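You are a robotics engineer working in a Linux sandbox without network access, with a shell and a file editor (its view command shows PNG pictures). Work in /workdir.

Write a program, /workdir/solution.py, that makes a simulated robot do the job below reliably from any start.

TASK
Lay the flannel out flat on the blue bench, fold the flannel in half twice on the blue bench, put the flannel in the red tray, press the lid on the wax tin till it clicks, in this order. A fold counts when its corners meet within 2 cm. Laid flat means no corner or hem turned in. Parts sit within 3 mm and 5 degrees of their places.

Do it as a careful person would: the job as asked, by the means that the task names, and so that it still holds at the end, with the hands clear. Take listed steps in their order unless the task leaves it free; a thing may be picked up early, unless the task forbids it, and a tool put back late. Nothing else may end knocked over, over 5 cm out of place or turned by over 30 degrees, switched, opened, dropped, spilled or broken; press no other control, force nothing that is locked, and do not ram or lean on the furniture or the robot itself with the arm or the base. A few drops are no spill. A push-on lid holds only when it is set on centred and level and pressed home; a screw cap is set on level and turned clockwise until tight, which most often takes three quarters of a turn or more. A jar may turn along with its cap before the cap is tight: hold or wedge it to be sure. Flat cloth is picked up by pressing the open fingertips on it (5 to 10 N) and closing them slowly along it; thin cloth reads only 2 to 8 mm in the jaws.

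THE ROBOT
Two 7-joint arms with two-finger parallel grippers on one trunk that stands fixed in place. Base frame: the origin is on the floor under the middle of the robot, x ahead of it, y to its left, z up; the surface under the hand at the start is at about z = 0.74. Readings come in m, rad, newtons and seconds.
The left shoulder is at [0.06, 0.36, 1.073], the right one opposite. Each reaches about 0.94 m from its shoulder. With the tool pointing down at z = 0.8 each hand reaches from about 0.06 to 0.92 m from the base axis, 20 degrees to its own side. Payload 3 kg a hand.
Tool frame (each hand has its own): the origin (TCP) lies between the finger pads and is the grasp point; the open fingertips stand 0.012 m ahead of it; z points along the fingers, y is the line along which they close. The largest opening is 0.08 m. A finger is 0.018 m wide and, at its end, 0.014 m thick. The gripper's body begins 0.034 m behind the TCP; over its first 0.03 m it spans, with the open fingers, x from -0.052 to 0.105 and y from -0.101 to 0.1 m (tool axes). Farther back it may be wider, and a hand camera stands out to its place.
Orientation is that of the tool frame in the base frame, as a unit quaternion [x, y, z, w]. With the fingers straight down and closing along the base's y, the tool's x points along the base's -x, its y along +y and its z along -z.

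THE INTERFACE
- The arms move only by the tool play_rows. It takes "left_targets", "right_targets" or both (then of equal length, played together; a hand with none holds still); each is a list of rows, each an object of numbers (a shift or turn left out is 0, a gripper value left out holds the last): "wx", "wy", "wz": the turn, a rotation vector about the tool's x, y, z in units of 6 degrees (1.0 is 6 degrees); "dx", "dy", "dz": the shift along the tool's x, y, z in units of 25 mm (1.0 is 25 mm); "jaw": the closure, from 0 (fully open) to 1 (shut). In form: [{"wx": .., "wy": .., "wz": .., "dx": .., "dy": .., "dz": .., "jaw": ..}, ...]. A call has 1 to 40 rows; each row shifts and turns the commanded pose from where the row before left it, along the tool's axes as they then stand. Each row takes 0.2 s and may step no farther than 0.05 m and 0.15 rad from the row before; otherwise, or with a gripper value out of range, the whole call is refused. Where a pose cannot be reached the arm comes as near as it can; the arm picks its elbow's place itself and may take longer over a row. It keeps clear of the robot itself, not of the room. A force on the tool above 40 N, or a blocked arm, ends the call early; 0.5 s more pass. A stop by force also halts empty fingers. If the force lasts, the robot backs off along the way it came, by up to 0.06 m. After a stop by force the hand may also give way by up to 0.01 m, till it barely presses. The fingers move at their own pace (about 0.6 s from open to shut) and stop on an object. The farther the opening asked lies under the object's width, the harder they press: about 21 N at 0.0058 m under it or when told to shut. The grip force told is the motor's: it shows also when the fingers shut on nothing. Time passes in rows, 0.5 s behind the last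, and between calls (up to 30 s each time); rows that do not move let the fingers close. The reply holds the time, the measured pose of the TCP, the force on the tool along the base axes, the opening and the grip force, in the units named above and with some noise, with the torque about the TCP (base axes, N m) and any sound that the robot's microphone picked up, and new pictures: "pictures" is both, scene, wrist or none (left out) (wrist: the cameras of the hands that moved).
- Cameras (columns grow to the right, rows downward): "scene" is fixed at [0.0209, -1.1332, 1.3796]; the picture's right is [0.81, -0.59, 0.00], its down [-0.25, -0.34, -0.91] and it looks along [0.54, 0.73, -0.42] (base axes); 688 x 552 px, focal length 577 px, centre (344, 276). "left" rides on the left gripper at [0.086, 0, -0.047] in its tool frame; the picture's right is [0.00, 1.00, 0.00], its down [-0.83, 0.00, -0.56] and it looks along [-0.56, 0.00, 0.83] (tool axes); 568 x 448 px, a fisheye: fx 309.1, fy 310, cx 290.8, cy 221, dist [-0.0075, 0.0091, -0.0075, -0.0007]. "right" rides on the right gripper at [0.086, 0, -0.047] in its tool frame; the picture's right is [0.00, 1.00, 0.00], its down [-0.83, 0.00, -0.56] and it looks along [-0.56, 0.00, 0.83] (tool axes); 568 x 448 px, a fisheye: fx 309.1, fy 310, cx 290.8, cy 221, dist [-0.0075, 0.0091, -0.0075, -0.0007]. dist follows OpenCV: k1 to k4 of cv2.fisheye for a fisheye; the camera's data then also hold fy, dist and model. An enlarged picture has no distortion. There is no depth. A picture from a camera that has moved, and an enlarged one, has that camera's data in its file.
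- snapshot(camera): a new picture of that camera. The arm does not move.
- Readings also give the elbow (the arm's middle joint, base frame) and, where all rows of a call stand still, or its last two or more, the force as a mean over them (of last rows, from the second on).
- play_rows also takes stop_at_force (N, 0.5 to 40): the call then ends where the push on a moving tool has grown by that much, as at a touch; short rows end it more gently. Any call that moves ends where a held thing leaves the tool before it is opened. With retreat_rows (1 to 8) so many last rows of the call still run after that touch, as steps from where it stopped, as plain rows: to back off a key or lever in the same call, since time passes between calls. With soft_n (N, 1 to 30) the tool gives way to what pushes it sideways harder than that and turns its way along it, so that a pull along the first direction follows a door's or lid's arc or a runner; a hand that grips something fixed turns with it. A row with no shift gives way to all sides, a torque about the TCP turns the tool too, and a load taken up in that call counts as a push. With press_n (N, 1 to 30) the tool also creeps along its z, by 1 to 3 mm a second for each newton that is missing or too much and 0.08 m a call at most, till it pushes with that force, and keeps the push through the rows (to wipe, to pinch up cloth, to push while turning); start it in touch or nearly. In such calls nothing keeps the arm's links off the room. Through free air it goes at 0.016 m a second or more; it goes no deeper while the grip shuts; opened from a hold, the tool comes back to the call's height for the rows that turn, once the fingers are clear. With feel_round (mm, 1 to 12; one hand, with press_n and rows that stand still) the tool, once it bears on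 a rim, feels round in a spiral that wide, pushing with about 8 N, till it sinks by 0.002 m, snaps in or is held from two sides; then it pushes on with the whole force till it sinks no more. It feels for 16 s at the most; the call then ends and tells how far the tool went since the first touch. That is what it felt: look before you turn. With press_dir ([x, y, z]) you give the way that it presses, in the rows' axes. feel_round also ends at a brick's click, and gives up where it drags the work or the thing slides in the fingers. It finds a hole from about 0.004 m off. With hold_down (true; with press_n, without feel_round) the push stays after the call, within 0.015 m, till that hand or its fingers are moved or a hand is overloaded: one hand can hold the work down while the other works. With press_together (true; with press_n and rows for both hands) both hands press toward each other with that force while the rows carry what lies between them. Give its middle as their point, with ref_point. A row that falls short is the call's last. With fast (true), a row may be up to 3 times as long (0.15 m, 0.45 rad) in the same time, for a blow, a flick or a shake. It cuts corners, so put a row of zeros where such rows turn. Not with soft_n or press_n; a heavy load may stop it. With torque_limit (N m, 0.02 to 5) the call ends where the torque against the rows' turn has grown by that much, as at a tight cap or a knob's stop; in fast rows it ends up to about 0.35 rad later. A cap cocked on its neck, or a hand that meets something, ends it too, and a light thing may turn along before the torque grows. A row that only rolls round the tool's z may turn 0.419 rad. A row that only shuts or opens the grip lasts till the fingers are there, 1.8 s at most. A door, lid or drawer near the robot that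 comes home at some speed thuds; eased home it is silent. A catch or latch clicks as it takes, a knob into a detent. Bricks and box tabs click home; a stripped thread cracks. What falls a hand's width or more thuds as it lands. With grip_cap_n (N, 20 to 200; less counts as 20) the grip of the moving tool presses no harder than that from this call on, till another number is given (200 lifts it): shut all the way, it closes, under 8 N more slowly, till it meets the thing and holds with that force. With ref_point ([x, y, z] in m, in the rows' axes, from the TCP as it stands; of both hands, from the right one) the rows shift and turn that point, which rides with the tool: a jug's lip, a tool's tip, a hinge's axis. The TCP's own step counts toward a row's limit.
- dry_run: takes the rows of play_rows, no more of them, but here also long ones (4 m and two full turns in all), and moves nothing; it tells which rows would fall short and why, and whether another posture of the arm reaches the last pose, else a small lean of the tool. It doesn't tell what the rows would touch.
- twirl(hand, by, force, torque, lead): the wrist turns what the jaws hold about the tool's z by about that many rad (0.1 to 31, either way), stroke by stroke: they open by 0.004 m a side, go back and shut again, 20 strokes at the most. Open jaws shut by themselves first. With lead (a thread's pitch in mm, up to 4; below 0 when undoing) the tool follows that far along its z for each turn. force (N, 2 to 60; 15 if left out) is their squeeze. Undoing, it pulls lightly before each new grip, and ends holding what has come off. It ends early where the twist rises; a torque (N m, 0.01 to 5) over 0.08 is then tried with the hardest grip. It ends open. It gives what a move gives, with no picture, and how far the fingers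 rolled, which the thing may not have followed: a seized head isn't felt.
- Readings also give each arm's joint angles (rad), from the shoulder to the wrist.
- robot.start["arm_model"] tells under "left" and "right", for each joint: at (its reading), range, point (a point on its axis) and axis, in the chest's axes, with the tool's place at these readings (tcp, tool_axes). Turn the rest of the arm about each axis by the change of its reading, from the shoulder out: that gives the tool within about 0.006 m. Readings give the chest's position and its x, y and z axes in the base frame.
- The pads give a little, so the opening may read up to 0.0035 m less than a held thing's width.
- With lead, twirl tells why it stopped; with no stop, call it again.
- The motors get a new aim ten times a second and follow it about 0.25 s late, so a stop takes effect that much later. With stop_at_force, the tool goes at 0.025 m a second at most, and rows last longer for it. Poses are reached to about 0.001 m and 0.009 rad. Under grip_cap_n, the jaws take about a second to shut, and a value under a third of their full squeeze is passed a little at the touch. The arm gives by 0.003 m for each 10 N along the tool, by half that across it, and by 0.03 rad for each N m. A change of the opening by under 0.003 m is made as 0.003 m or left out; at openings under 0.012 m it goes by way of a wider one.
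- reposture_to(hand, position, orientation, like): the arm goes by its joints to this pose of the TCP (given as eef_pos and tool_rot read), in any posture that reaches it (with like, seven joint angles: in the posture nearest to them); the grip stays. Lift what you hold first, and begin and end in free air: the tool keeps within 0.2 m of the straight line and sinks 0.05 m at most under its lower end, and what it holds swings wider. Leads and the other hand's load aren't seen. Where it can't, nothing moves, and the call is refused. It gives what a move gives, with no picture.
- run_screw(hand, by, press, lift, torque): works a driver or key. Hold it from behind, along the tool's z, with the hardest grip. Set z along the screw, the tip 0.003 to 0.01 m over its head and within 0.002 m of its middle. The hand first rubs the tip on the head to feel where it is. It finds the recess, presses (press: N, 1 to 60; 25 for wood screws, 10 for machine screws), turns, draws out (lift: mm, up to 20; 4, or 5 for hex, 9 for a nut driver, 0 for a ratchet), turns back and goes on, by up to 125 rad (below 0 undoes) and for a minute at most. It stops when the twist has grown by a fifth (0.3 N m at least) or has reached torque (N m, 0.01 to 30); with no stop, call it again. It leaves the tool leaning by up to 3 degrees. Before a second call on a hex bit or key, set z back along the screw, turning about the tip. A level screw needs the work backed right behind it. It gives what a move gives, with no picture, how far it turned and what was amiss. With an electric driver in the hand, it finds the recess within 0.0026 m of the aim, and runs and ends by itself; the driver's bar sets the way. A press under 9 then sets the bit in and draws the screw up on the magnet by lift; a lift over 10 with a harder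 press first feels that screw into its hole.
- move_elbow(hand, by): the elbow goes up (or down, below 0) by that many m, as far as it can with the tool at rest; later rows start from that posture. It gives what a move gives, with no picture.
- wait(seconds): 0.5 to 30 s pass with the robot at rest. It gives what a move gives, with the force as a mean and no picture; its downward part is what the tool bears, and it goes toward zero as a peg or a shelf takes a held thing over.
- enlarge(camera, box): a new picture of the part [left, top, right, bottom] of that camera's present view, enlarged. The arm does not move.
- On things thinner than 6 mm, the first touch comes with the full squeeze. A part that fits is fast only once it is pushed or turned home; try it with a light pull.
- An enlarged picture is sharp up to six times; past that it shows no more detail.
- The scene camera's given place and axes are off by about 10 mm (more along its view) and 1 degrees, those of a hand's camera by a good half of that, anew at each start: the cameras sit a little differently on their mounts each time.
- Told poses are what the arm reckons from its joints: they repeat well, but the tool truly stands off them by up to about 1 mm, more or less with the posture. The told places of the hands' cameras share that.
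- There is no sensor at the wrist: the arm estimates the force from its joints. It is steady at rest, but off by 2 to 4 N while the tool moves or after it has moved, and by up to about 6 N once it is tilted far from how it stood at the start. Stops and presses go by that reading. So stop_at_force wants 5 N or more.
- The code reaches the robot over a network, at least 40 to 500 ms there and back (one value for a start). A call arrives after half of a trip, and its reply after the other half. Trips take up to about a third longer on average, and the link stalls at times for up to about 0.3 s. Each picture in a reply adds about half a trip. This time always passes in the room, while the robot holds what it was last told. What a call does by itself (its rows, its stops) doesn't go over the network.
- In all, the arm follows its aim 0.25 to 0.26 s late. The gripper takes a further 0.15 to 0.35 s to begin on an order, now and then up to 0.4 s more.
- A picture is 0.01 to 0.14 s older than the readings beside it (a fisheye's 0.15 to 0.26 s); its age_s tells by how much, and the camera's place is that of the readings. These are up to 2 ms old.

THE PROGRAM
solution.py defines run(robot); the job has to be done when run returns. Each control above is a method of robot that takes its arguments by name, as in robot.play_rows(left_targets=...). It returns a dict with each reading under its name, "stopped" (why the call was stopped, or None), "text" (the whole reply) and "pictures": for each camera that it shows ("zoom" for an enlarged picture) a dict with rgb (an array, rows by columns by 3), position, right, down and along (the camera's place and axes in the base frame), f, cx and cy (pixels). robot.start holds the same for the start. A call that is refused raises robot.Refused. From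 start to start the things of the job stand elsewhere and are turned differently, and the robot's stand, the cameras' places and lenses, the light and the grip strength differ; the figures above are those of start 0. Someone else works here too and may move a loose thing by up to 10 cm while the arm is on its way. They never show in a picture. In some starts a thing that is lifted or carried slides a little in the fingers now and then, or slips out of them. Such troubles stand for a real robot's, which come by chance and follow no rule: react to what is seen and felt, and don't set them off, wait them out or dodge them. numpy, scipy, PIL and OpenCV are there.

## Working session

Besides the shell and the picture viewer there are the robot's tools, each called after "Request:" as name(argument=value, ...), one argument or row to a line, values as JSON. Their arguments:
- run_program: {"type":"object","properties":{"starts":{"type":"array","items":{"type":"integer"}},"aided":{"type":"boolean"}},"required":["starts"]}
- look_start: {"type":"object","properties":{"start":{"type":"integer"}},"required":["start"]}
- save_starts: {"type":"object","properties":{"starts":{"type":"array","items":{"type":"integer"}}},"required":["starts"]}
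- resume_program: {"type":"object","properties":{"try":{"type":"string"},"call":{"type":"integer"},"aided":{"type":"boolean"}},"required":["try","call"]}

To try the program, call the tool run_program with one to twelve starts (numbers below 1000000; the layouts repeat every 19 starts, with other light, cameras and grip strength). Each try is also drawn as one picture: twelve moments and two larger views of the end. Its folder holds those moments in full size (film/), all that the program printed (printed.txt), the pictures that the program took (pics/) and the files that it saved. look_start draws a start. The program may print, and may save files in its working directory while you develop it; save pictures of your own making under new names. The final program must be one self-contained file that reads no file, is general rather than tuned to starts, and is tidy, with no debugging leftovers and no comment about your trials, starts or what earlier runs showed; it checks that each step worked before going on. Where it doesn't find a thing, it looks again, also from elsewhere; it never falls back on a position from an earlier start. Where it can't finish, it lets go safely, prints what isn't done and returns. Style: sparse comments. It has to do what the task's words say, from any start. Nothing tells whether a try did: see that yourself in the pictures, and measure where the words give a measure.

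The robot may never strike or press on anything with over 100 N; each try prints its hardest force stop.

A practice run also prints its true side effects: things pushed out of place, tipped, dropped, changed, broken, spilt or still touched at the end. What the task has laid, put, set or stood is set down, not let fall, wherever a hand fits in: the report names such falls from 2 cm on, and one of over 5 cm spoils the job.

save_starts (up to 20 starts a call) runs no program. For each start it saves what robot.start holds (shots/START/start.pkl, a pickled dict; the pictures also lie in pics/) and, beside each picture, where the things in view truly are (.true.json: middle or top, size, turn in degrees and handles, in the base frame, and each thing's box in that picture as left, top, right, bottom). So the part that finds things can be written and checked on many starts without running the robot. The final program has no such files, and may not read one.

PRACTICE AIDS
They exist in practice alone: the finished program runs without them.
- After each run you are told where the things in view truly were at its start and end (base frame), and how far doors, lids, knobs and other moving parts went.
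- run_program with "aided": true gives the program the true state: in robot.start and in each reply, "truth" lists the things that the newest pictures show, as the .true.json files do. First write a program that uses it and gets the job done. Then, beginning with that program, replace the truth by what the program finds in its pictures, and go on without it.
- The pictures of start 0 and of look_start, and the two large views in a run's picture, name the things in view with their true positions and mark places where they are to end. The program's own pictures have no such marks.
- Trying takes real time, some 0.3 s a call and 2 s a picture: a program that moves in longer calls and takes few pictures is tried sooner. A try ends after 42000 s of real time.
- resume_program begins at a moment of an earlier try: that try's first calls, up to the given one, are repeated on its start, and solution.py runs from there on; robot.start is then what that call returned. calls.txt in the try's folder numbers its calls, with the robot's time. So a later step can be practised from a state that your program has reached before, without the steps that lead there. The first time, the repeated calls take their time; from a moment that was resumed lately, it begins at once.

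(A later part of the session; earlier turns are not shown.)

```bash
cd /workdir; cat src/e_job.py
```

```text
# ---------------------------------------------------------------- looking round

LOOK = 1.08
HOVER = 0.84


class Cell:
    """The robot at its bench: moves the empty hands about and keeps track of what stands where."""

    def __init__(self, robot):
        self.arms = Arms(robot)
        self.mounts = dict.fromkeys(HANDS)
        self.bench = None
        self.spot = np.array([0.55, -0.11])

    def views(self, reply):
        return [View(reply['pictures'][h], h, self.mounts[h]) for h in HANDS if h in reply['pictures']]

    def route(self, pair, z):
        """The empty hands' way to a pair, by way of a wider span where they would meet."""
        now, height = self.arms.pair(), self.arms.height()
        path, safe = [], max(height, HOVER)
        if min(self.arms.place(h)[2] for h in HANDS) < HOVER - 0.01:
            path.append(now.at(safe))
        direct = now.sweep(pair, safe, z)
        if min(body_gap(*poses.values()) for poses in direct) > min(0.02, pair.gap() - 0.001):
            return path + direct
        first, second = (p.but(span=max(p.span, 0.27)) for p in (now, pair))
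        return path + now.sweep(first, safe, safe) + first.sweep(second, safe, z) + second.sweep(pair, z, z)

    def look(self, pair, z=LOOK, opening=PINCH):
        reply = self.arms.move(*self.route(pair, z), rest=1, opening=opening, pictures='wrist')
        return self.views(reply if reply['pictures'] else self.arms.stay(HANDS, 1, pictures='wrist'))

    def begin(self):
        views = self.views(self.arms.state)
        views += self.look(Pair([0.40, -0.1], 0, 0.56, [0, 0]), 1.12)
        views += self.look(Pair(self.spot, 0, 0.3, [-90, 90]))
        self.mounts = calibrate(views)
        self.bench = Bench(near_edge(views[2:], BENCH)[0] + 0.008)
        self.bench.update(views[2:])
        self.find_things()
        log('BENCH', self.bench.edge, self.bench.tray, self.bench.tin, self.bench.lid)  # DBG
        pickle.dump((self.mounts, BENCH, self.bench.edge, self.bench.tray, self.bench.tin, self.bench.lid), open('cal.pkl', 'wb'))  # DBG

    def find_things(self):
        bench = self.bench
        for x, y in ((0.40, -0.1), (0.55, -0.15), (0.45, 0.0), (0.5, -0.25)):
            if all(thing is not None for thing in (bench.tray, bench.tin, bench.lid)):
                return
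            bench.update(self.look(Pair([x, y], 0, 0.6, [0, 0]), 1.14))
        if bench.tray is None:
            raise GiveUp('the tray is not to be seen')

    def survey(self, thickness=0.002):
        """The flannel as it lies, seen whole from above."""
        for shift in ((0, 0), (0, 0), (0, 0.15), (0, -0.3), (-0.12, 0.15), (0.2, 0)):
            self.spot = np.clip(self.spot + shift, [0.4, -0.3], [0.62, 0.25])
            views = self.look(Pair(self.spot, 0, 0.3, [-90, 90]))
            self.bench.update(views)
            if self.bench.tray is None:
                self.find_things()
            cloth = Cloth(views, BENCH + thickness)
            if cloth.area > 0.003:
                self.spot = cloth.middle
                if cloth.whole:
                    self.arms.elbows_out()
                    return cloth
        raise GiveUp('the flannel is not to be seen whole')


# ---------------------------------------------------------------- the flannel

LOOSE, FLAT, HALF, QUARTER, STOWED = range(-1, 4)
RIM, HEM, WHOLE_HEM = range(3)


class Flannel:
    def __init__(self, cell):
        self.cell, self.arms, self.bench = cell, cell.arms, cell.bench
        self.stage = LOOSE
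        self.last_hold = self.last_line = self.crease = None
        self.may_repeat = self.stuck = self.wiped = False
        self.missed = []

    # Handling

    def press(self, hands, force):
        """Presses the fingertips down till they sink no farther."""
        arms = self.arms
        for _ in range(6):
            before = {h: arms.place(h)[2] for h in hands}
            arms.stay(hands, 3, press_n=force)
            if all(z - arms.place(h)[2] < 0.0006 and arms.force(h)[2] > 0.4 * force for h, z in before.items()):
                break

    def touch_down(self, poses, force):
        self.arms.move(poses, step=0.005, stop_at_force=9)
        self.press(poses, force)

    def reach_down(self, pair, hands, force):
        """From above a pair's place, sets the fingertips on the cloth."""
        reply = self.arms.move(*({h: pair.at(TOUCH + z)[h] for h in hands} for z in (0.04, 0.02, 0.012)))
        if not reply['stopped']:
            self.touch_down({h: pair.at(TOUCH)[h] for h in hands}, force)
        if reply['stopped'] or max(self.arms.place(h)[2] for h in hands) > TOUCH + 0.018:
            self.missed += [pair.at(0)[h][:2] for h in hands]
            raise Mishap('something is in the way of the fingers')

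    def hover(self, pair, cloth, opening=PINCH):
        if not cloth.still_there(self.cell.look(pair, HOVER, opening), 0.015 if self.stage == LOOSE else 0.007):
            raise Mishap('the flannel has moved')

    def narrowed(self, pair):
        """The pair drawn in by as much as its pinches will take up."""
        return pair.but(span=pair.span - min(pair.slack(), max(pair.gap() - 0.014, 0)))

    def approach(self, pair):
        return self.cell.route(pair, HOVER) + [pair.at(TOUCH), self.narrowed(pair).at(TOUCH)]

    def pinch(self, pair, cloth, hands=HANDS):
        """Presses the open fingertips on the cloth and closes them along it."""
        arms, spots = self.arms, pair.at(0)
        self.hover(pair, cloth)
        self.reach_down(pair, hands, 7)
        if len(hands) == 2:
            pair = self.narrowed(pair)
            arms.slide(pair.at(0), 7)
        for _ in range(3):
            if min(arms.force(h)[2] for h in hands) < 3.5:
                self.press(hands, 7)
            steps = int(max(map(arms.width, hands)) / 0.007)
            rows = {h: [dict(jaw=closure(o), dx=1e-4) for o in np.linspace(arms.width(h), 0, steps + 2)[1:]] + [dict(jaw=1.0)] for h in hands}
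            if not arms.play(rows, grip_cap_n=200)['stopped']:
                break
        arms.move({h: pair.at(TOUCH + 0.025)[h] for h in hands})
        empty = [h for h in hands if h not in self.holding()]
        if empty:
            self.missed += [spots[h][:2] for h in empty]
            raise Mishap('a pinch has missed')
        return pair

    def holding(self):
        return [h for h in HANDS if 0.0012 < self.arms.width(h) < 0.03]

    def carry(self, *path, **options):
        reply = self.arms.move(*path, **options)
        if not set(path[0]) <= set(self.holding()):
            raise Mishap('a hand has lost the flannel')
        if reply['stopped'] and 'stop_at_force' not in options:
            raise Mishap(reply['stopped'])
        return reply

    def tighten(self, pair, z):
        """Widens the span till the cloth is taut; returns the pair at which it just is."""
        self.carry(pair.but(span=0.45).at(z), step=0.005, stop_at_force=6)
        left, right = (self.arms.force(h)[:2] @ heading(pair.turn + 90) for h in HANDS)
        pull = max(right - left, 0) / 2
        log('TAUT', self.arms.pair().span, pull, 'was', pair.span)  # DBG
        return pair.but(span=max(self.arms.pair().span - 0.003 - min(pull / 700, 0.02), pair.span - 0.004))

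    def track(self, end, way, profile):
        """(pair, z) on the way to a pair's place; the profile lists (distance to go, height)."""
        return [(end.but(middle=end.middle - way * heading(end.turn) * d), TOUCH + z) for d, z in profile]

    def path(self, pair, z, track):
        return pair.sweep(track[0][0], z, track[0][1]) + [p.at(z) for p, z in track[1:]]

    def lay(self, track, step):
        """Drags the hanging cloth down along a track."""
        self.carry(*self.path(self.arms.pair(), self.arms.height(), track[:1]), rest=3)
        self.stage > LOOSE and self.arms.stay(HANDS, 1, pictures='wrist')  # DBG
        self.carry(*(p.at(z) for p, z in track[1:]), step=step)
        self.stage > LOOSE and self.arms.stay(HANDS, 1, pictures='wrist')  # DBG

    def leave_crease(self, hands, ahead):
        """Opens the leading fingers alone, so that the crease sinks ahead and the layers stay as they are."""
        self.arms.jaws_beside(hands, 0.024, -ahead)
        self.arms.move({h: self.arms.pose(h) + np.r_[0.008 * ahead, 0.06, 0, 0] for h in hands})
        self.crease = ahead

    def smooth_out(self, pair):
        """Lets go with the fingertips pressed down and slides them on, which draws the pinched ridges flat."""
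        self.touch_down(self.arms.pair().at(TOUCH), 5)
        self.arms.jaws(HANDS, PINCH)
        self.arms.slide(pair.at(0), 5)

    def set_down(self):
        """Lays what the hands still hold on a free part of the bench."""
        arms, held = self.arms, self.holding()
        now = arms.pair()

        def poses(pair, z):
            return {h: pair.at(z if h in held else max(z, HOVER))[h] for h in HANDS}

        if held and min(arms.place(h)[2] for h in held) < TOUCH + 0.06:
            arms.move({h: np.r_[arms.place(h)[:2], TOUCH + 0.012, arms.pose(h)[3], 0] for h in held}, stop_at_force=12)
        elif held:
            span = min(now.span, 0.28) if len(held) == 2 else 0.28
            sites = self.bench.sites(now.but(span=span), (0.33, 0.3), [0], [1], [(0.15, 0.1), (0.15, -0.1)])
            if not sites:
                raise GiveUp('no room within reach on the bench')
            end = sites[0][0]
            self.cell.spot = end.middle - [0.13, 0]
            end = end.but(middle=end.middle - [0.03, np.mean([SIDE[h] for h in held]) * span / 2])
            top, low, last = self.track(end, 1, [(0.23, 0.45), (0.02, 0.04), (0, 0.018)])
            arms.move(now.at(top[1]), *now.sweep(top[0], top[1], top[1]), rest=2)
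            arms.move(poses(*low), poses(*last), step=0.035)
            self.last_hold = self.last_line = None
        if min(map(arms.width, HANDS)) < PINCH - 0.005:
            arms.jaws(HANDS, PINCH)

    # Spreading

    def fresh(self, spot):
        return all(norm(spot - miss) > 0.018 for miss in self.missed[-6:])

    def holds(self, cloth):
        """Holds as (kind, grasp, other grasp), the best first."""
        found = [(merit - 1, RIM, a, b) for merit, a, b in rim_holds(cloth)]
        if cloth.area > 0.36 * CLOTH ** 2:
            found += [(merit, WHOLE_HEM if merit > 0.85 else HEM, a, b) for merit, a, b in hem_holds(cloth)]
        ranked = []
        for merit, kind, a, b in found:
            # The edge that was held last may be a fold; the one that hung free is a hem.
            again = self.last_line is not None and max(to_segment(g[0], *self.last_line) for g in (a, b)) < 0.06
            repeat = self.may_repeat and kind == WHOLE_HEM and cloth.area > 0.88 * CLOTH ** 2
            if self.fresh(a[0]) and self.fresh(b[0]) and (repeat or not again):
                ranked.append((merit - 0.25 * again, kind, again, a, b))
        return [hold[1:] for hold in sorted(ranked, key=lambda hold: -hold[0])]

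    def choose_hold(self, cloth):
        """The best pair to pinch with that the arms can take, its kind and whether it was held last."""
        tried = []
        for kind, again, a, b in self.holds(cloth):
            pair = self.bench.fitting(cloth, a, b)
            if pair is None or len(tried) > 12 or any(pair.like(other) for other in tried):
                continue
            if self.arms.can(*self.approach(pair), self.narrowed(pair).at(TOUCH + 0.22)):
                log('HOLD', ('rim', 'hem', 'whole')[kind], 'again' * bool(again), a, b, pair.turn, pair.span, pair.yaws)  # DBG
                return pair, kind, again
            tried.append(pair)
        return None, None, False

    def shake_out(self, cloth):
        """Lifts the flannel with one hand, so that it falls open, and lays it down anew."""
        sharp = [t.point for t in sorted(cloth.tips, key=lambda t: t.angle)][:1] or [cloth.middle]
        grasps = [grasp for _, grasp in rim_grasps(cloth) if self.fresh(grasp[0])]
        for spot, closing in sorted(grasps, key=lambda grasp: norm(grasp[0] - sharp[0])):
            for hand in sorted(HANDS, key=lambda h: -spare_reach(h, spot, TOUCH)):
                yaws = [wrap(bearing(closing) - 90 + 70 * SIDE[h], 180) - 70 * SIDE[h] if h == hand else -90 * SIDE[h] for h in HANDS]
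                pair = Pair(spot - [0, SIDE[hand] * 0.14], 0, 0.28, yaws)
                if spare_reach(hand, spot, TOUCH) > 0 and self.bench.fingers_fit(pair.at(0)[hand]) and pair.clear():
                    self.draw(cloth, pair)  # DBG
                    log('HOLD shake', hand)  # DBG
                    self.pinch(pair, cloth, [hand])
                    self.arms.move(pair.at(TOUCH + 0.2))
                    self.stuck = False
                    return self.set_down()
        raise GiveUp('the flannel is out of reach')

    def wipe(self, cloth, corner):
        """Holds the flannel down with one hand and wipes a corner outward with the other, if the arms can."""
        arms, out = self.arms, unit(corner - cloth.middle)
        wiper, holder = HANDS if out[1] > 0 else HANDS[::-1]
        first, last = (Pair.of(*(pose(corner - out * (back if h == wiper else 0.26), 0, 0) for h in HANDS)).but(yaws=[-90, 90])
                       for back in (0.07, -0.005))
        if not (self.bench.in_reach(last.at(TOUCH)) and self.bench.grid.read(self.bench.room, corner) > 0.025
                and arms.can(*self.cell.route(first, HOVER), first.at(TOUCH), last.at(TOUCH))):
            return False
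        self.draw(cloth, first)  # DBG
        log('HOLD wipe', corner)  # DBG
        self.wiped = True
        self.hover(first, cloth, 0.0)
        self.reach_down(first, HANDS, 7)
        arms.stay([holder], 4, press_n=16, hold_down=True)
        arms.slide({wiper: last.at(0)[wiper]}, 7)
        arms.move({wiper: last.at(TOUCH + 0.03)[wiper]})
        return True

    def spreading_track(self, end, way, over_edge):
        """Draws the hanging cloth over the bench's edge, or else lets it touch down with the longest run-up."""
        across = abs(np.sin(np.radians(end.yaws))).min()
        last = 0.02 + (GATHER + 0.01) * across
        landing = [(last + 0.02 - 0.028 * across, 0.035), (last, 0.008)]
        to_edge = (end.middle[0] - self.bench.edge + abs(heading(end.turn)[1]) * end.span / 2) / heading(end.turn)[0]
        if over_edge:
            gap = to_edge + 0.05
            return self.track(end, way, [(gap, 0.37), (gap, 0.25), (gap, 0.14), (gap - 0.05, 0.12), (gap - 0.15, 0.075)] + landing)
        for run_up in np.arange(0.48 if way < 0 else min(0.44, to_edge + 0.01), 0.2, -0.01):
            track = self.track(end, way, [(run_up, 0.325), (0.3 * run_up + 0.7 * last, 0.125)] + landing)
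            if self.bench.in_reach(track[0][0].at(track[0][1])):
                break
        return track

    def spread(self, cloth):
        """Lifts the flannel with both hands, pulls it taut and lays it out behind them."""
        pair, kind, again = (None, None, False) if self.stuck else self.choose_hold(cloth)
        if pair is None:
            return self.shake_out(cloth)
        self.draw(cloth, pair)  # DBG
        # A hem is laid down with the same face up, or it would be turned over.
        way = 1 if kind == RIM else -int(np.sign((cloth.middle - pair.middle) @ heading(pair.turn)))
        over_edge = way > 0 and (kind != RIM or cloth.area > 0.62 * CLOTH ** 2)
        pair = self.pinch(pair, cloth)
        high = TOUCH + 0.37
        lifted = pair.but(middle=(pair.middle + cloth.middle) / 2)
        level = pair.but(middle=[0.55, -0.1], turn=0)
        self.carry(pair.at(TOUCH + 0.06), lifted.at(TOUCH + 0.22), *lifted.sweep(level, TOUCH + 0.3, high))
        level = self.tighten(level, high)
        lead = BESIDE + GATHER * abs(np.sin(np.radians(pair.yaws))).min()
        trailing = [(CLOTH - lead - BESIDE, s * 0.13) for s in (1, -1)]
        for end, _ in (site for span in np.arange(level.span, 0.12, -0.04) for site in self.bench.sites(
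                level.but(span=span), (CLOTH, CLOTH), [0, 4, -4, 8, -8, 13, -13, 19, -19], [way], trailing, lead, 0.12)):
            track = self.spreading_track(end, way, over_edge)
            if self.arms.can(*self.path(level, high, track)):
                break
        else:
            raise Mishap('no room to spread the flannel')
        log('LAY way', way, 'edge' * bool(over_edge), end.middle, end.turn, 'from', track[0][0].middle)  # DBG
        self.lay(track, 0.03)
        if kind == RIM:
            self.arms.jaws(HANDS, PINCH)
        else:
            self.smooth_out(end.but(span=end.span + end.slack() + 0.006))
        self.cell.spot = end.middle - way * heading(end.turn) * 0.15
        self.last_hold, self.last_line = kind, [p[:2] for p in end.at(0).values()]
        self.may_repeat = kind == WHOLE_HEM and not again
        self.missed, self.wiped = [], False

    # Folding

    def plan_fold(self, cloth, corners):
        """The pair on the piece's middle line and the track along which it is laid down."""
        middles = (corners + np.roll(corners, -1, 0)) / 2
        half = CLOTH / 2
        if self.stage == FLAT:
            lines, width, inner_bend = [middles[::2], middles[1::2]], CLOTH, 0.003
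            turns, ways = [70, 78, 62, 86, -70, -78, -62], [1, -1]
            then = [(half - 2 * BESIDE, 0), (0, 0)]
            profile = [(0.225, 0.185), (0.2, 0.15), (0.15, 0.1), (0.04, 0.022), (0, 0.012)]
        else:
            lines, width, inner_bend = [middles[::2]], half, 0.005
            turns, ways = [0, -10, 10, -20, 20, -30, 30], [-1]
            then = [(0.03, s * (half / 2 - BESIDE)) for s in (1, -1)]
            profile = [(0.265, 0.185), (0.24, 0.15), (0.185, 0.1), (0.07, 0.024), (0, 0.015)]
        for a, b in sorted(lines, key=lambda line: abs(line[0, 0] - line[1, 0])):
            inward, across = unit(b - a) * BESIDE, heading(bearing(b - a) + 90)
            pair = self.bench.fitting(cloth, (a + inward, across), (b - inward, across))
            for end, way in self.bench.sites(pair, (half, width), turns, ways, then, run_up=profile[1][0] - 0.15) if pair else ():
                # The half that comes to lie on top takes the inner bend, so it is given less.
                start = pair.but(middle=pair.middle - way * heading(pair.turn) * inner_bend)
                track = self.track(end, way, profile)
                path = self.approach(start) + [start.at(TOUCH + 0.21)] + self.path(start, TOUCH + 0.21, track)
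                if self.bench.in_reach(track[0][0].at(track[0][1])) and self.arms.can(*path):
                    return start, track
        return None, None

    def fold(self, cloth, corners):
        """Lifts the piece by its middle line, so that both halves hang together, and lays it down."""
        pair, track = self.plan_fold(cloth, corners)
        if pair is None:
            self.stage = LOOSE
            return self.spread(cloth)
        self.draw(cloth, pair)  # DBG
        log('HOLD fold', self.stage, pair.middle, pair.turn, 'to', track[-1][0].middle, track[-1][0].turn)  # DBG
        self.pinch(pair, cloth)
        self.carry(pair.at(TOUCH + 0.21), step=0.035)
        self.lay(track, 0.02)
        start, end = track[0][0], track[-1][0]
        self.leave_crease(HANDS, unit(end.middle - start.middle))
        self.cell.spot = end.middle - self.crease * CLOTH / 4
        self.last_hold, self.last_line = None, [p[:2] for p in end.at(0).values()]

    def take_crease(self, cloth, corners):
        """Holds the packet down with one finger of the left hand and sweeps its last crease up with the other."""
        sides = np.roll(corners, -1, 0) - corners
        k = np.argmax(heading(bearing(sides) - 90) @ self.crease)
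        inward = heading(bearing(sides[k]) + 90)
        spot = corners[k] + sides[k] / 2 + 0.007 * inward
        pair = Pair(spot - [0, 0.17], 0, 0.34, [wrap(bearing(inward) + 20, 180) - 110, 90])
        if not self.bench.fingers_fit(pair.at(0)['left']):
            self.stage, self.stuck = LOOSE, True
            raise Mishap('no room for the fingers')
        self.draw(cloth, pair)  # DBG
        log('HOLD stow', spot, bearing(inward))  # DBG
        self.hover(pair, cloth, 0.05)
        self.reach_down(pair, ['left'], 6)
        self.arms.jaws_beside(['left'], 0, inward, 0.004)
        self.arms.jaws(['left'], 0, grip_cap_n=30)
        start = self.arms.pose('left')
        lift = [(0.003, 0.03), (0.03, 0.09), (0.08, 0.14), (0.1, 0.19)]
        self.carry(*({'left': pose(start[:2] + d * inward, TOUCH + z, start[3])} for d, z in lift), step=0.03)
        return start[3] - bearing(inward)

    def stow(self, cloth, corners):
        """Draws the folded flannel over the tray's rim, which keeps its layers taut, and lays it in the middle."""
        arms, bench = self.arms, self.bench
        bench.tray = None
        self.cell.find_things()
        turned = self.take_crease(cloth, corners)
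        tray, turn = bench.tray
        ahead, yaw = heading(turn + 90), turn + wrap(turned, 360) - 90
        end = tray + 0.055 * ahead
        rim = np.outer(np.linspace(-1, 1, 9), CLOTH / 4 * heading(turn))
        run_up = next((d for d in np.arange(0.27, 0.38, 0.01) if bench.grid.read(bench.room, end - (d + 0.03) * ahead + rim).min() < 0.01), 0.38)

        def track(*profile):
            return ({'left': pose(end - d * ahead, TOUCH + z, yaw)} for d, z in profile)

        arms.move({'right': pose([0.45, -0.45], 0.95, 45)})
        self.carry(*track((run_up + 0.015, 0.19)), rest=2)
        reply = self.carry(*track((run_up, 0.15), (0.5 * run_up + 0.11, 0.09), (0.22, 0.055)), step=0.025, rest=1, pictures='wrist')
        self.crease = ahead
        bench.update_tray(self.cell.views(reply))
        if bench.tray is None:
            raise Mishap('the tray has moved')
        self.carry(*track((0.15, 0.055), (0.08, 0.04), (0.02, 0.022), (0, 0.015)), step=0.018)
        self.leave_crease(['left'], ahead)
        self.cell.spot = tray

    def assess(self, cloth):
        """How far the flannel has come, and its corners."""
        in_tray = self.bench.to_tray(cloth.line).max() < -0.003
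        for stage in sorted({FLAT, max(self.stage, FLAT), self.stage + 1}, reverse=True):
            corners = folded(cloth, min(stage, QUARTER))
            if corners is not None and in_tray == (stage == STOWED) and corners[:, 0].min() > self.bench.edge - 0.003:
                return stage, corners
        return LOOSE, None

    def step(self, cloth, corners):
        if self.stage == QUARTER:
            self.stow(cloth, corners)
        elif self.stage > LOOSE:
            self.fold(cloth, corners)
        else:
            corner = None if self.wiped else turned_corner(cloth)
            if corner is None or not self.wipe(cloth, corner):
                self.spread(cloth)

    def do(self):
        for _ in range(MOST):
            cloth = self.cell.survey(0.002 * max(1, self.stage + 2))
            before = self.stage
            self.stage, corners = self.assess(cloth)
            log('STAGE', self.stage, 'call', self.arms.count, 'area %.2f' % (cloth.area / CLOTH ** 2))  # DBG
            if self.stage == STOWED:
                self.draw(cloth)  # DBG
                return
            # Where a hem came up double, or the second fold is off, the layers have to be shaken apart.
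            doubled = self.last_hold in (HEM, WHOLE_HEM) and cloth.area < 0.56 * CLOTH ** 2
            self.stuck |= self.stage == LOOSE and (doubled or before > LOOSE and cloth.area < 0.36 * CLOTH ** 2)
            self.last_hold = None
            try:
                self.step(cloth, corners)
            except Mishap as mishap:
                log('MISHAP', mishap)  # DBG
                self.set_down()
        cloth = self.cell.survey(); self.draw(cloth); folded(cloth, 0)  # DBG
        raise GiveUp('the flannel would not come right')

    def draw(self, cloth, pair=None):  # DBG
        self.drawn = getattr(self, 'drawn', 0) + 1  # DBG
        g = Grid([0.25, -0.48 + 0.17 * (self.stage == STOWED)], [0.9, 0.25 + 0.17 * (self.stage == STOWED)], 0.0013)  # DBG
        v = cloth.views[0]  # DBG
        im = g.warp(v, cloth.z, v.rgb)[0][..., ::-1].copy()  # DBG
        at = lambda p: tuple(int(round(a)) for a in g.cell(p))  # DBG
        [cv2.circle(im, at(p), 0, (0, 0, 0)) for p in cloth.line[::4]]  # DBG
        [cv2.putText(im, '%d' % t.angle, at(t.point), 0, 0.45, (0, 255, 0) if t.square else (255, 255, 255)) for t in cloth.tips]  # DBG
        [cv2.line(im, *map(at, fingertips(p)), (0, 0, 255) if h == 'right' else (255, 0, 0), 2) for h, p in (pair.at(0).items() if pair else [])]  # DBG
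        [cv2.drawMarker(im, at(np.array(p)), (255, 0, 255), cv2.MARKER_CROSS, 7) for p in self.arms.truth.get('flannel', {}).get('own_corners', [])]  # DBG
        cv2.imwrite('d%02d_%03d.png' % (self.drawn, self.arms.count), im)  # DBG
        log('STATE', self.drawn, 'call', self.arms.count, 'area %.2f' % (cloth.area / CLOTH ** 2), [(round(t.angle), round(t.blunt * 1e3, 1), round(t.wavy * 1e3, 2), t.square and (cloth.hem(t, -1), cloth.hem(t, 1))) for t in cloth.tips])  # DBG
```

```bash
cd /workdir; cat src/b_vis.py src/c_find.py
```

```text
# ---------------------------------------------------------------- cameras

class View:
    """A hand camera's picture with its lens; mount corrects the told place (shift, turn) in the camera's axes."""

    def __init__(self, picture, hand, mount=None):
        self.rgb = np.ascontiguousarray(picture['rgb'])
        self.hand = hand
        self.k = np.array(picture['dist']) if picture.get('model') == 'fisheye' else None
        self.f = np.array([picture['f'], picture.get('fy', picture['f'])])
        self.c = np.array([picture['cx'], picture['cy']])
        self.above_fingers = self.c[1] + 0.29 * self.f[1]
        self.told_place = np.array(picture['position'], float)
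        self.told_axes = Rotation.from_matrix(np.c_[picture['right'], picture['down'], picture['along']]).as_matrix()
        self.correct(np.zeros(6) if mount is None else mount)

    def correct(self, mount):
        self.place = self.told_place + self.told_axes @ mount[:3]
        self.axes = self.told_axes @ Rotation.from_rotvec(mount[3:6]).as_matrix()

    def bend(self, t):
        t2 = t * t
        return t * (1 + t2 * (self.k[0] + t2 * (self.k[1] + t2 * (self.k[2] + t2 * self.k[3]))))

    def project(self, points):
        q = (np.asarray(points, float) - self.place) @ self.axes
        if self.k is None:
            scale = 1 / np.maximum(q[..., 2], 1e-6)
        else:
            r = np.hypot(q[..., 0], q[..., 1]) + 1e-12
            t = np.arctan2(r, q[..., 2])
            scale = np.where(t < 1.3, self.bend(t), 9.0) / r
        return q[..., :2] * scale[..., None] * self.f + self.c

    def rays(self, pixels):
        n = (np.asarray(pixels, float) - self.c) / self.f
        r = norm(n) + 1e-12
        t = np.arctan(r) if self.k is None else r.copy()
        for _ in range(0 if self.k is None else 4):
            t += r - self.bend(t)
        return np.concatenate([n * (np.sin(t) / r)[..., None], np.cos(t)[..., None]], -1) @ self.axes.T

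    def hit(self, pixels, z):
        d = self.rays(pixels)
        return self.place + d * ((z - self.place[2]) / np.minimum(d[..., 2], -1e-3))[..., None]


class Grid:
    """A level raster over the bench; rows run along x, columns along y."""

    def __init__(self, low, high, step):
        self.low, self.step = np.array(low, float), step
        self.shape = tuple(np.ceil((np.array(high) - self.low) / step).astype(int))
        self.xy = self.low + np.stack(np.mgrid[:self.shape[0], :self.shape[1]], -1) * step

    def at(self, cells):
        return self.low + np.asarray(cells, float)[..., ::-1] * self.step

    def cell(self, xy):
        return ((np.asarray(xy, float)[..., :2] - self.low) / self.step)[..., ::-1]

    def read(self, image, xy):
        c = np.rint(self.cell(xy)).astype(int)
        return image[np.clip(c[..., 1], 0, self.shape[0] - 1), np.clip(c[..., 0], 0, self.shape[1] - 1)]

    def warp(self, view, z, *images, lowest=None):
        """The images as seen from above on the level z, and where they cover the raster."""
        uv = view.project(np.dstack([self.xy, np.full(self.shape, z)])).astype(np.float32)
        h, w = view.rgb.shape[:2]
        seen = (uv[..., 0] > 1) & (uv[..., 0] < w - 2) & (uv[..., 1] > 1) & (uv[..., 1] < (lowest or h - 2))
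        return (*(cv2.remap(image, uv[..., 0], uv[..., 1], cv2.INTER_LINEAR) for image in images), seen)


def tones(view, blur):
    """Yellowness and redness, both nearly independent of the brightness."""
    r, g, b = cv2.split(cv2.GaussianBlur(view.rgb.astype(np.float32), (0, 0), blur) + 6)
    return ((r + g) / 2 - b) / ((r + g) / 2 + b), (r - g) / (r + g)


def disc(radius):
    return cv2.getStructuringElement(cv2.MORPH_ELLIPSE, (2 * int(radius) + 1,) * 2)


def grow(mask, radius):
    return cv2.dilate(mask.astype(np.uint8), disc(radius)) > 0


def shrink(mask, radius):
    return cv2.erode(mask.astype(np.uint8), disc(radius)) > 0


def largest(mask):
    n, labels, stats, _ = cv2.connectedComponentsWithStats(mask.astype(np.uint8), connectivity=4)
    return labels == 1 + np.argmax(stats[1:, 4]) if n > 1 else np.zeros(mask.shape, bool)


def local_mean(image, mask, sigma):
    w = mask.astype(np.float32)
    return cv2.GaussianBlur(image * w, (0, 0), sigma) / (cv2.GaussianBlur(w, (0, 0), sigma) + 1e-6)


def grain(view, grid, z):
    """The bench's fine mottling as seen from above, and where it is to be seen."""
    yellow, red = tones(view, 1.5)
    blue = ((yellow < -0.045) & (red < 0.02) & (view.rgb.max(2) > 45)).astype(np.float32)
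    light, blue, seen = grid.warp(view, z, np.log(view.rgb.astype(np.float32).sum(2) + 10), blue)
    ok = shrink((blue > 0.99) & seen, 4).astype(np.float32)
    return np.clip((local_mean(light, ok, 1.0) - local_mean(light, ok, 5)) * ok, -0.03, 0.03), ok


def match_grain(views, grid, z, reach):
    """Rows of (view, other view, likeness, pixel, other pixel) for patches of the bench that two views share."""
    maps = [grain(v, grid, z) for v in views]
    half, found = 20, []
    edge = half + reach
    cover = [cv2.blur(ok, (2 * half + 1,) * 2) for _, ok in maps]
    spots = [(i, j) for i in range(edge, grid.shape[0] - edge, 26) for j in range(edge, grid.shape[1] - edge, 26)]
    for a, b in ((a, b) for a in range(len(views)) for b in range(a)):
        for i, j in spots:
            if min(cover[a][i, j], cover[b][i, j]) < 0.85:
                continue
            score = cv2.matchTemplate(maps[b][0][i - edge:i + edge + 1, j - edge:j + edge + 1],
                                      maps[a][0][i - half:i + half + 1, j - half:j + half + 1], cv2.TM_CCOEFF_NORMED)
            _, best, _, (u, v) = cv2.minMaxLoc(score)
            if best < 0.3 or not (0 < u < 2 * reach and 0 < v < 2 * reach):
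                continue
            du, dv = ((p - m) / (2 * (2 * best - p - m) + 1e-9) for m, p in
                      ((score[v, u - 1], score[v, u + 1]), (score[v - 1, u], score[v + 1, u])))
            here, there = grid.at([[j, i], [j + u + du - reach, i + v + dv - reach]])
            found.append((a, b, best, *views[a].project([*here, z]), *views[b].project([*there, z])))
    return np.array(found).reshape(-1, 7)


def calibrate(views):
    """The mounts of both hand cameras, from how their views of the bench's grain fit together."""
    grid = Grid([0.2, -0.8], [1.05, 0.6], 0.002)
    spread = np.array(([0.005] * 3 + [0.01] * 3) * 2)
    x = np.zeros(12)

    def mount(x):
        mounts = dict(zip(HANDS, (x * spread).reshape(2, 6)))
        for v in views:
            v.correct(mounts[v.hand])
        return mounts

    def gaps(x):
        mount(x)
        out = np.zeros((len(pairs), 2))
        for n, v in enumerate(views):
            for side, sign in ((0, 1), (1, -1)):
                pick = pairs[:, side] == n
                out[pick] += sign * v.hit(pairs[pick, 3 + 2 * side:5 + 2 * side], BENCH)[:, :2]
        return out * pairs[:, 2:3]

    for reach, scale in ((20, 0.003), (8, 0.001), (3, 0.0006)):
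        mount(x)
        pairs = match_grain(views, grid, BENCH, reach)
        if len(pairs) < 30:
            break
        x = least_squares(lambda x: np.r_[gaps(x).ravel() / scale, 0.6 * x], x, loss='cauchy').x
    log('CAL', len(pairs), (norm(gaps(x)) < 0.001).sum(), repr(x * spread))  # DBG
    return mount(x)


# ---------------------------------------------------------------- finding things

def around(image, radius, n=16):
    """The image's values on a circle round each cell."""
    size = image.shape[::-1]
    return np.array([cv2.warpAffine(image, np.float32([[1, 0, -u], [0, 1, -v]]), size, borderMode=cv2.BORDER_REPLICATE)
                     for u, v in radius * heading(np.arange(n) * 360 / n)])


def best_cell(score, grid, seen, radius):
    score = np.where(shrink(seen, radius / grid.step), cv2.GaussianBlur(score, (0, 0), 0.8), -1)
    _, best, _, cell = cv2.minMaxLoc(score)
    return grid.at(cell), best


def spot_lid(view, grid, z):
    """The place of the lid's pale ring on the level z, and how well it shows."""
    light, seen = grid.warp(view, z, np.log(view.rgb[..., 0].astype(np.float32) + 20))
    inner, ring, outer = (around(light, (LID_RING + d) / grid.step) for d in (-0.006, 0, 0.0055))
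    return best_cell(np.sort(ring - np.maximum(inner, outer), 0)[3:9].mean(0), grid, seen, 0.02)


def spot_tin(view, grid, z):
    """The place of the amber wax on the level z, and how well it shows."""
    yellow, seen = grid.warp(view, z, tones(view, 0.6)[0])
    yellow = np.clip(yellow, -0.05, 0.25)
    inner, outer = (around(yellow, (TIN_RADIUS + d) / grid.step) for d in (-0.007, 0.006))
    step = np.minimum(inner, np.minimum(inner.min(0), yellow) + 0.05) - outer
    return best_cell(np.sort(step, 0)[3:9].mean(0), grid, seen, 0.025)


def tray_evidence(views, grid):
    """Positive where the views show red on the level of the tray's rim, negative where they show the bench."""
    red, blue = np.zeros((2,) + grid.shape, np.float32)
    for view in views:
        yellowness, redness = tones(view, 0.7)
        r, g, b = cv2.split(view.rgb.astype(np.float32))
        masks = (redness > 0.12) & (g - b < 0.3 * (r - g)) & (r > 40), (yellowness < -0.03) & (redness < 0.02) & (b > 45)
        *masks, seen = grid.warp(view, BENCH + TRAY_RIM, *np.float32(masks), lowest=view.above_fingers)
        red, blue = np.maximum(red, masks[0] * seen), np.maximum(blue, masks[1] * seen)
    return red * (1 - blue) - 0.5 * blue


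def find_tray(evidence, grid):
    """The square that takes in most evidence: middle, turn and the share of it seen red."""
    side = round(TRAY_SIZE / grid.step) | 1

    def fit(turn):
        square = cv2.warpAffine(np.pad(np.ones((side, side), np.float32), side // 4),
                                cv2.getRotationMatrix2D((side // 2 + side // 4,) * 2, turn, 1), (side + side // 4 * 2,) * 2)
        _, best, _, cell = cv2.minMaxLoc(cv2.filter2D(evidence, -1, square, borderType=cv2.BORDER_CONSTANT))
        return best / side ** 2 - 2e-5 * abs(turn), tuple(grid.at(cell)), turn

    turn = max(map(fit, range(-42, 46, 6)))[2]
    share, middle, turn = max(map(fit, range(turn - 3, turn + 4)))
    log('TRAY %.2f' % share, np.array(middle), turn)  # DBG
    return np.array(middle), turn, share


def near_edge(views, z):
    """The x of the bench's edge on the robot's side, and how well it shows."""
    grid = Grid([0.15, -0.6], [0.55, 0.3], 0.002)
    steps = []
    for view in views:
        light, seen = grid.warp(view, z, np.log(view.rgb.astype(np.float32) + 15))
        step = np.zeros(grid.shape)
        step[2:-2] = np.abs(light[4:] - light[:-4]).mean(2)
        steps.append(np.ma.array(step, mask=~shrink(seen, 3)))
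    steps = np.ma.concatenate(steps, 1)
    profile = np.where(steps.count(1) > 100, np.ma.median(steps, 1).filled(0), 0)
    strong = np.flatnonzero((profile > 0.5 * profile.max()) & (profile == maximum_filter1d(profile, 9)))
    return grid.low[0] + strong[-1] * grid.step, profile.max()


def cloth_share(view):
    """For each pixel, how far it is flannel: 0.5 on the outline."""
    yellow, red = tones(view, 0.6)
    sure = largest((yellow > 0.33) & (red < 0.2))
    n, labels = cv2.connectedComponents(shrink((yellow > 0.14) & (red < 0.2), 1).astype(np.uint8), connectivity=4)
    core = (np.bincount(labels[sure], minlength=n) > 30)[labels] & (labels > 0)
    if core.sum() < 50:
        return np.zeros(yellow.shape, np.float32)
    _, g, b = cv2.split(cv2.GaussianBlur(view.rgb.astype(np.float32), (0, 0), 0.6))
    inner, near = shrink(core, 1), grow(core, 4)
    high, low = (local_mean(g - b, mask, 4) for mask in (inner, ~near))
    return np.maximum(np.clip((g - b - low) / np.maximum(high - low, 15), 0, 1) * near, inner).astype(np.float32)


def outline(mask, grid):
    """The mask's outer border as points 1 mm apart, anticlockwise seen from above."""
    found = cv2.findContours(mask.astype(np.uint8), cv2.RETR_EXTERNAL, cv2.CHAIN_APPROX_NONE)[0]
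    p = gaussian_filter1d(grid.at(max(found, key=len)[:, 0]), 1.0, axis=0, mode='wrap')
    if cross(p, np.roll(p, -1, 0)).sum() < 0:
        p = p[::-1]
    p = np.vstack([p, p[:1]])
    s = np.r_[0, np.cumsum(norm(np.diff(p, axis=0)))]
    t = np.arange(0, s[-1], 0.001)
    return np.c_[np.interp(t, s, p[:, 0]), np.interp(t, s, p[:, 1])]


class Tip:
    """A convex point of an outline; arms run back and ahead from it."""

    def __init__(self, line, index):
        n = len(line)
        back, ahead = (fit_line(line[(index + way * np.arange(3, 20)) % n]) for way in (-1, 1))
        self.index = index
        self.arms = {-1: back[1], 1: ahead[1]}
        self.angle = np.degrees(np.arccos(np.clip(back[1] @ ahead[1], -1, 1)))
        self.point = meet(back, ahead) if 40 < self.angle < 140 else line[index]
        self.blunt = norm(line[(index + np.arange(-4, 5)) % n] - self.point).min()
        self.wavy = max(back[2], ahead[2])
        self.square = 78 < self.angle < 106 and self.blunt < 0.003 and self.wavy < 0.00045


class Cloth:
    """The flannel's footprint: what all the views that cover a spot show as flannel."""

    def __init__(self, views, z):
        self.z = z
        shares = [cloth_share(v) for v in views]
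        spots = np.vstack([v.hit(np.argwhere(s > 0.5)[::23, ::-1], z)[:, :2] for v, s in zip(views, shares)])
        spots = spots[norm(spots - [0.6, -0.1]) < 0.8]
        self.area, self.whole = 0.0, False
        self.views = views  # DBG
        if len(spots) < 20:
            return
        self.grid = Grid(spots.min(0) - 0.03, spots.max(0) + 0.03, 0.001)
        share, covered = np.ones(self.grid.shape, np.float32), np.zeros(self.grid.shape, bool)
        for view, s in zip(views, shares):
            s, seen = self.grid.warp(view, z, s, lowest=view.above_fingers)
            share = np.where(seen, np.minimum(share, s), share)
            covered |= seen
        self.mask = largest((share > 0.5) & covered)
        self.area = self.mask.sum() * 1e-6
        if self.area < 0.003:
            return
        self.whole = not (grow(self.mask, 2) & ~covered).any()
        self.middle = self.grid.xy[self.mask].mean(0)
        self.depth = cv2.distanceTransform(self.mask.astype(np.uint8), cv2.DIST_L2, 3) * 0.001
        self.line = line = outline(self.mask, self.grid)
        a, b = line - np.roll(line, 9, 0), np.roll(line, -9, 0) - line
        self.along = unit(a + b)
        self.bend = gaussian_filter1d(np.arctan2(cross(a, b), (a * b).sum(1)), 1.0, mode='wrap')
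        peaks = (self.bend > 0.6) & (self.bend == maximum_filter1d(self.bend, 13, mode='wrap'))
        self.tips = [Tip(line, i) for i in np.flatnonzero(peaks)]

    def still_there(self, views, margin):
        """Whether newer views still show flannel all over the footprint."""
        for view in views:
            yellow, seen = self.grid.warp(view, self.z, tones(view, 1.0)[0], lowest=view.above_fingers)
            bare = (self.depth > margin) & seen & (yellow < 0)
            bare.sum() > 50 and log('BARE', bare.sum())  # DBG
            if bare.sum() > 300:
                return False
        return True

    def hem(self, tip, way):
        """How many mm the outline runs on from a tip without a sharp turn."""
        ahead = (tip.index + way * np.arange(14, 380)) % len(self.line)
        heads = self.along[ahead] * way
        so_far = unit(self.line[ahead] - tip.point)
        off = (heads * so_far).sum(1) < np.cos(np.radians(32))
        off[:-8] &= off[8:]
        return 14 + (int(np.argmax(off)) if off.any() else len(off))

    def under(self, p):
        """How far inside the outline both open fingertips come down."""
        return self.grid.read(self.depth, fingertips(p)).min()

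    def quad(self):
        """The corners of the four straight sides that fit the outline best, and how far it strays from them."""
        box = cv2.boxPoints(cv2.minAreaRect((self.line * 1000).astype(np.float32))).astype(float) / 1000
        corners = box if cross(box[1] - box[0], box[2] - box[1]) > 0 else box[::-1]
        for _ in range(2):
            away = np.array([to_segment(self.line, a, b) for a, b in zip(corners, np.roll(corners, -1, 0))])
            plain = norm(self.line[:, None] - corners).min(1) > 0.012
            sides = [self.line[plain & (away.argmin(0) == k)] for k in range(4)]
            if min(map(len, sides)) < 20:
                return corners, 1.0
            lines = [fit_line(side) for side in sides]
            corners = np.array([meet(lines[k - 1], lines[k]) for k in range(4)])
        away = np.array([to_segment(self.line, a, b) for a, b in zip(corners, np.roll(corners, -1, 0))])
        return corners, away.min(0).max()


def fingertips(p):
    return p[:2] + np.outer([-1, 1], (PINCH / 2 + 0.003) * heading(p[3] + 90))


def fit_ring(view, image, rough, z, radius, edge):
    """The circle (x, y, radius) of a bright ring, or of a bright disc's edge, on the level z, or None."""
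    rays = heading(np.arange(0, 360, 5.0))
    radii = radius + np.arange(-0.005, 0.005, 0.0001)
    circle = np.r_[rough, radius]
    for _ in range(2):
        spots = circle[:2] + radii[:, None] * rays[:, None]
        uv = view.project(np.dstack([spots, np.full(spots.shape[:2], z)])).astype(np.float32)
        profile = cv2.remap(image, uv[..., 0], uv[..., 1], cv2.INTER_LINEAR)
        strength = gaussian_filter1d(-profile if edge else profile, 5, axis=1, order=int(edge), mode='nearest')
        rim = spots[np.arange(len(rays)), strength.argmax(1)]
        circle = least_squares(lambda c: (norm(rim - c[:2]) - c[2]) / 0.0002, circle, loss='cauchy', x_scale=0.001).x
    scatter = np.median(abs(norm(rim - circle[:2]) - circle[2]))
    log('RING', circle, scatter.round(5))  # DBG
    return circle if scatter < 0.0005 and abs(circle[2] - radius) < 0.003 else None


def find_lid(view, near, z, within=0.11):
    rough, score = spot_lid(view, Grid(near - within, near + within, 0.001), z)
    return fit_ring(view, view.rgb[..., 0].astype(np.float32), rough, z, LID_RING, False) if score > 0.06 else None


def find_tin(view, near, z, within=0.11):
    rough, score = spot_tin(view, Grid(near - within, near + within, 0.001), z)
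    return fit_ring(view, tones(view, 0.6)[0], rough, z, TIN_RADIUS - 0.001, True) if score > 0.15 else None
```

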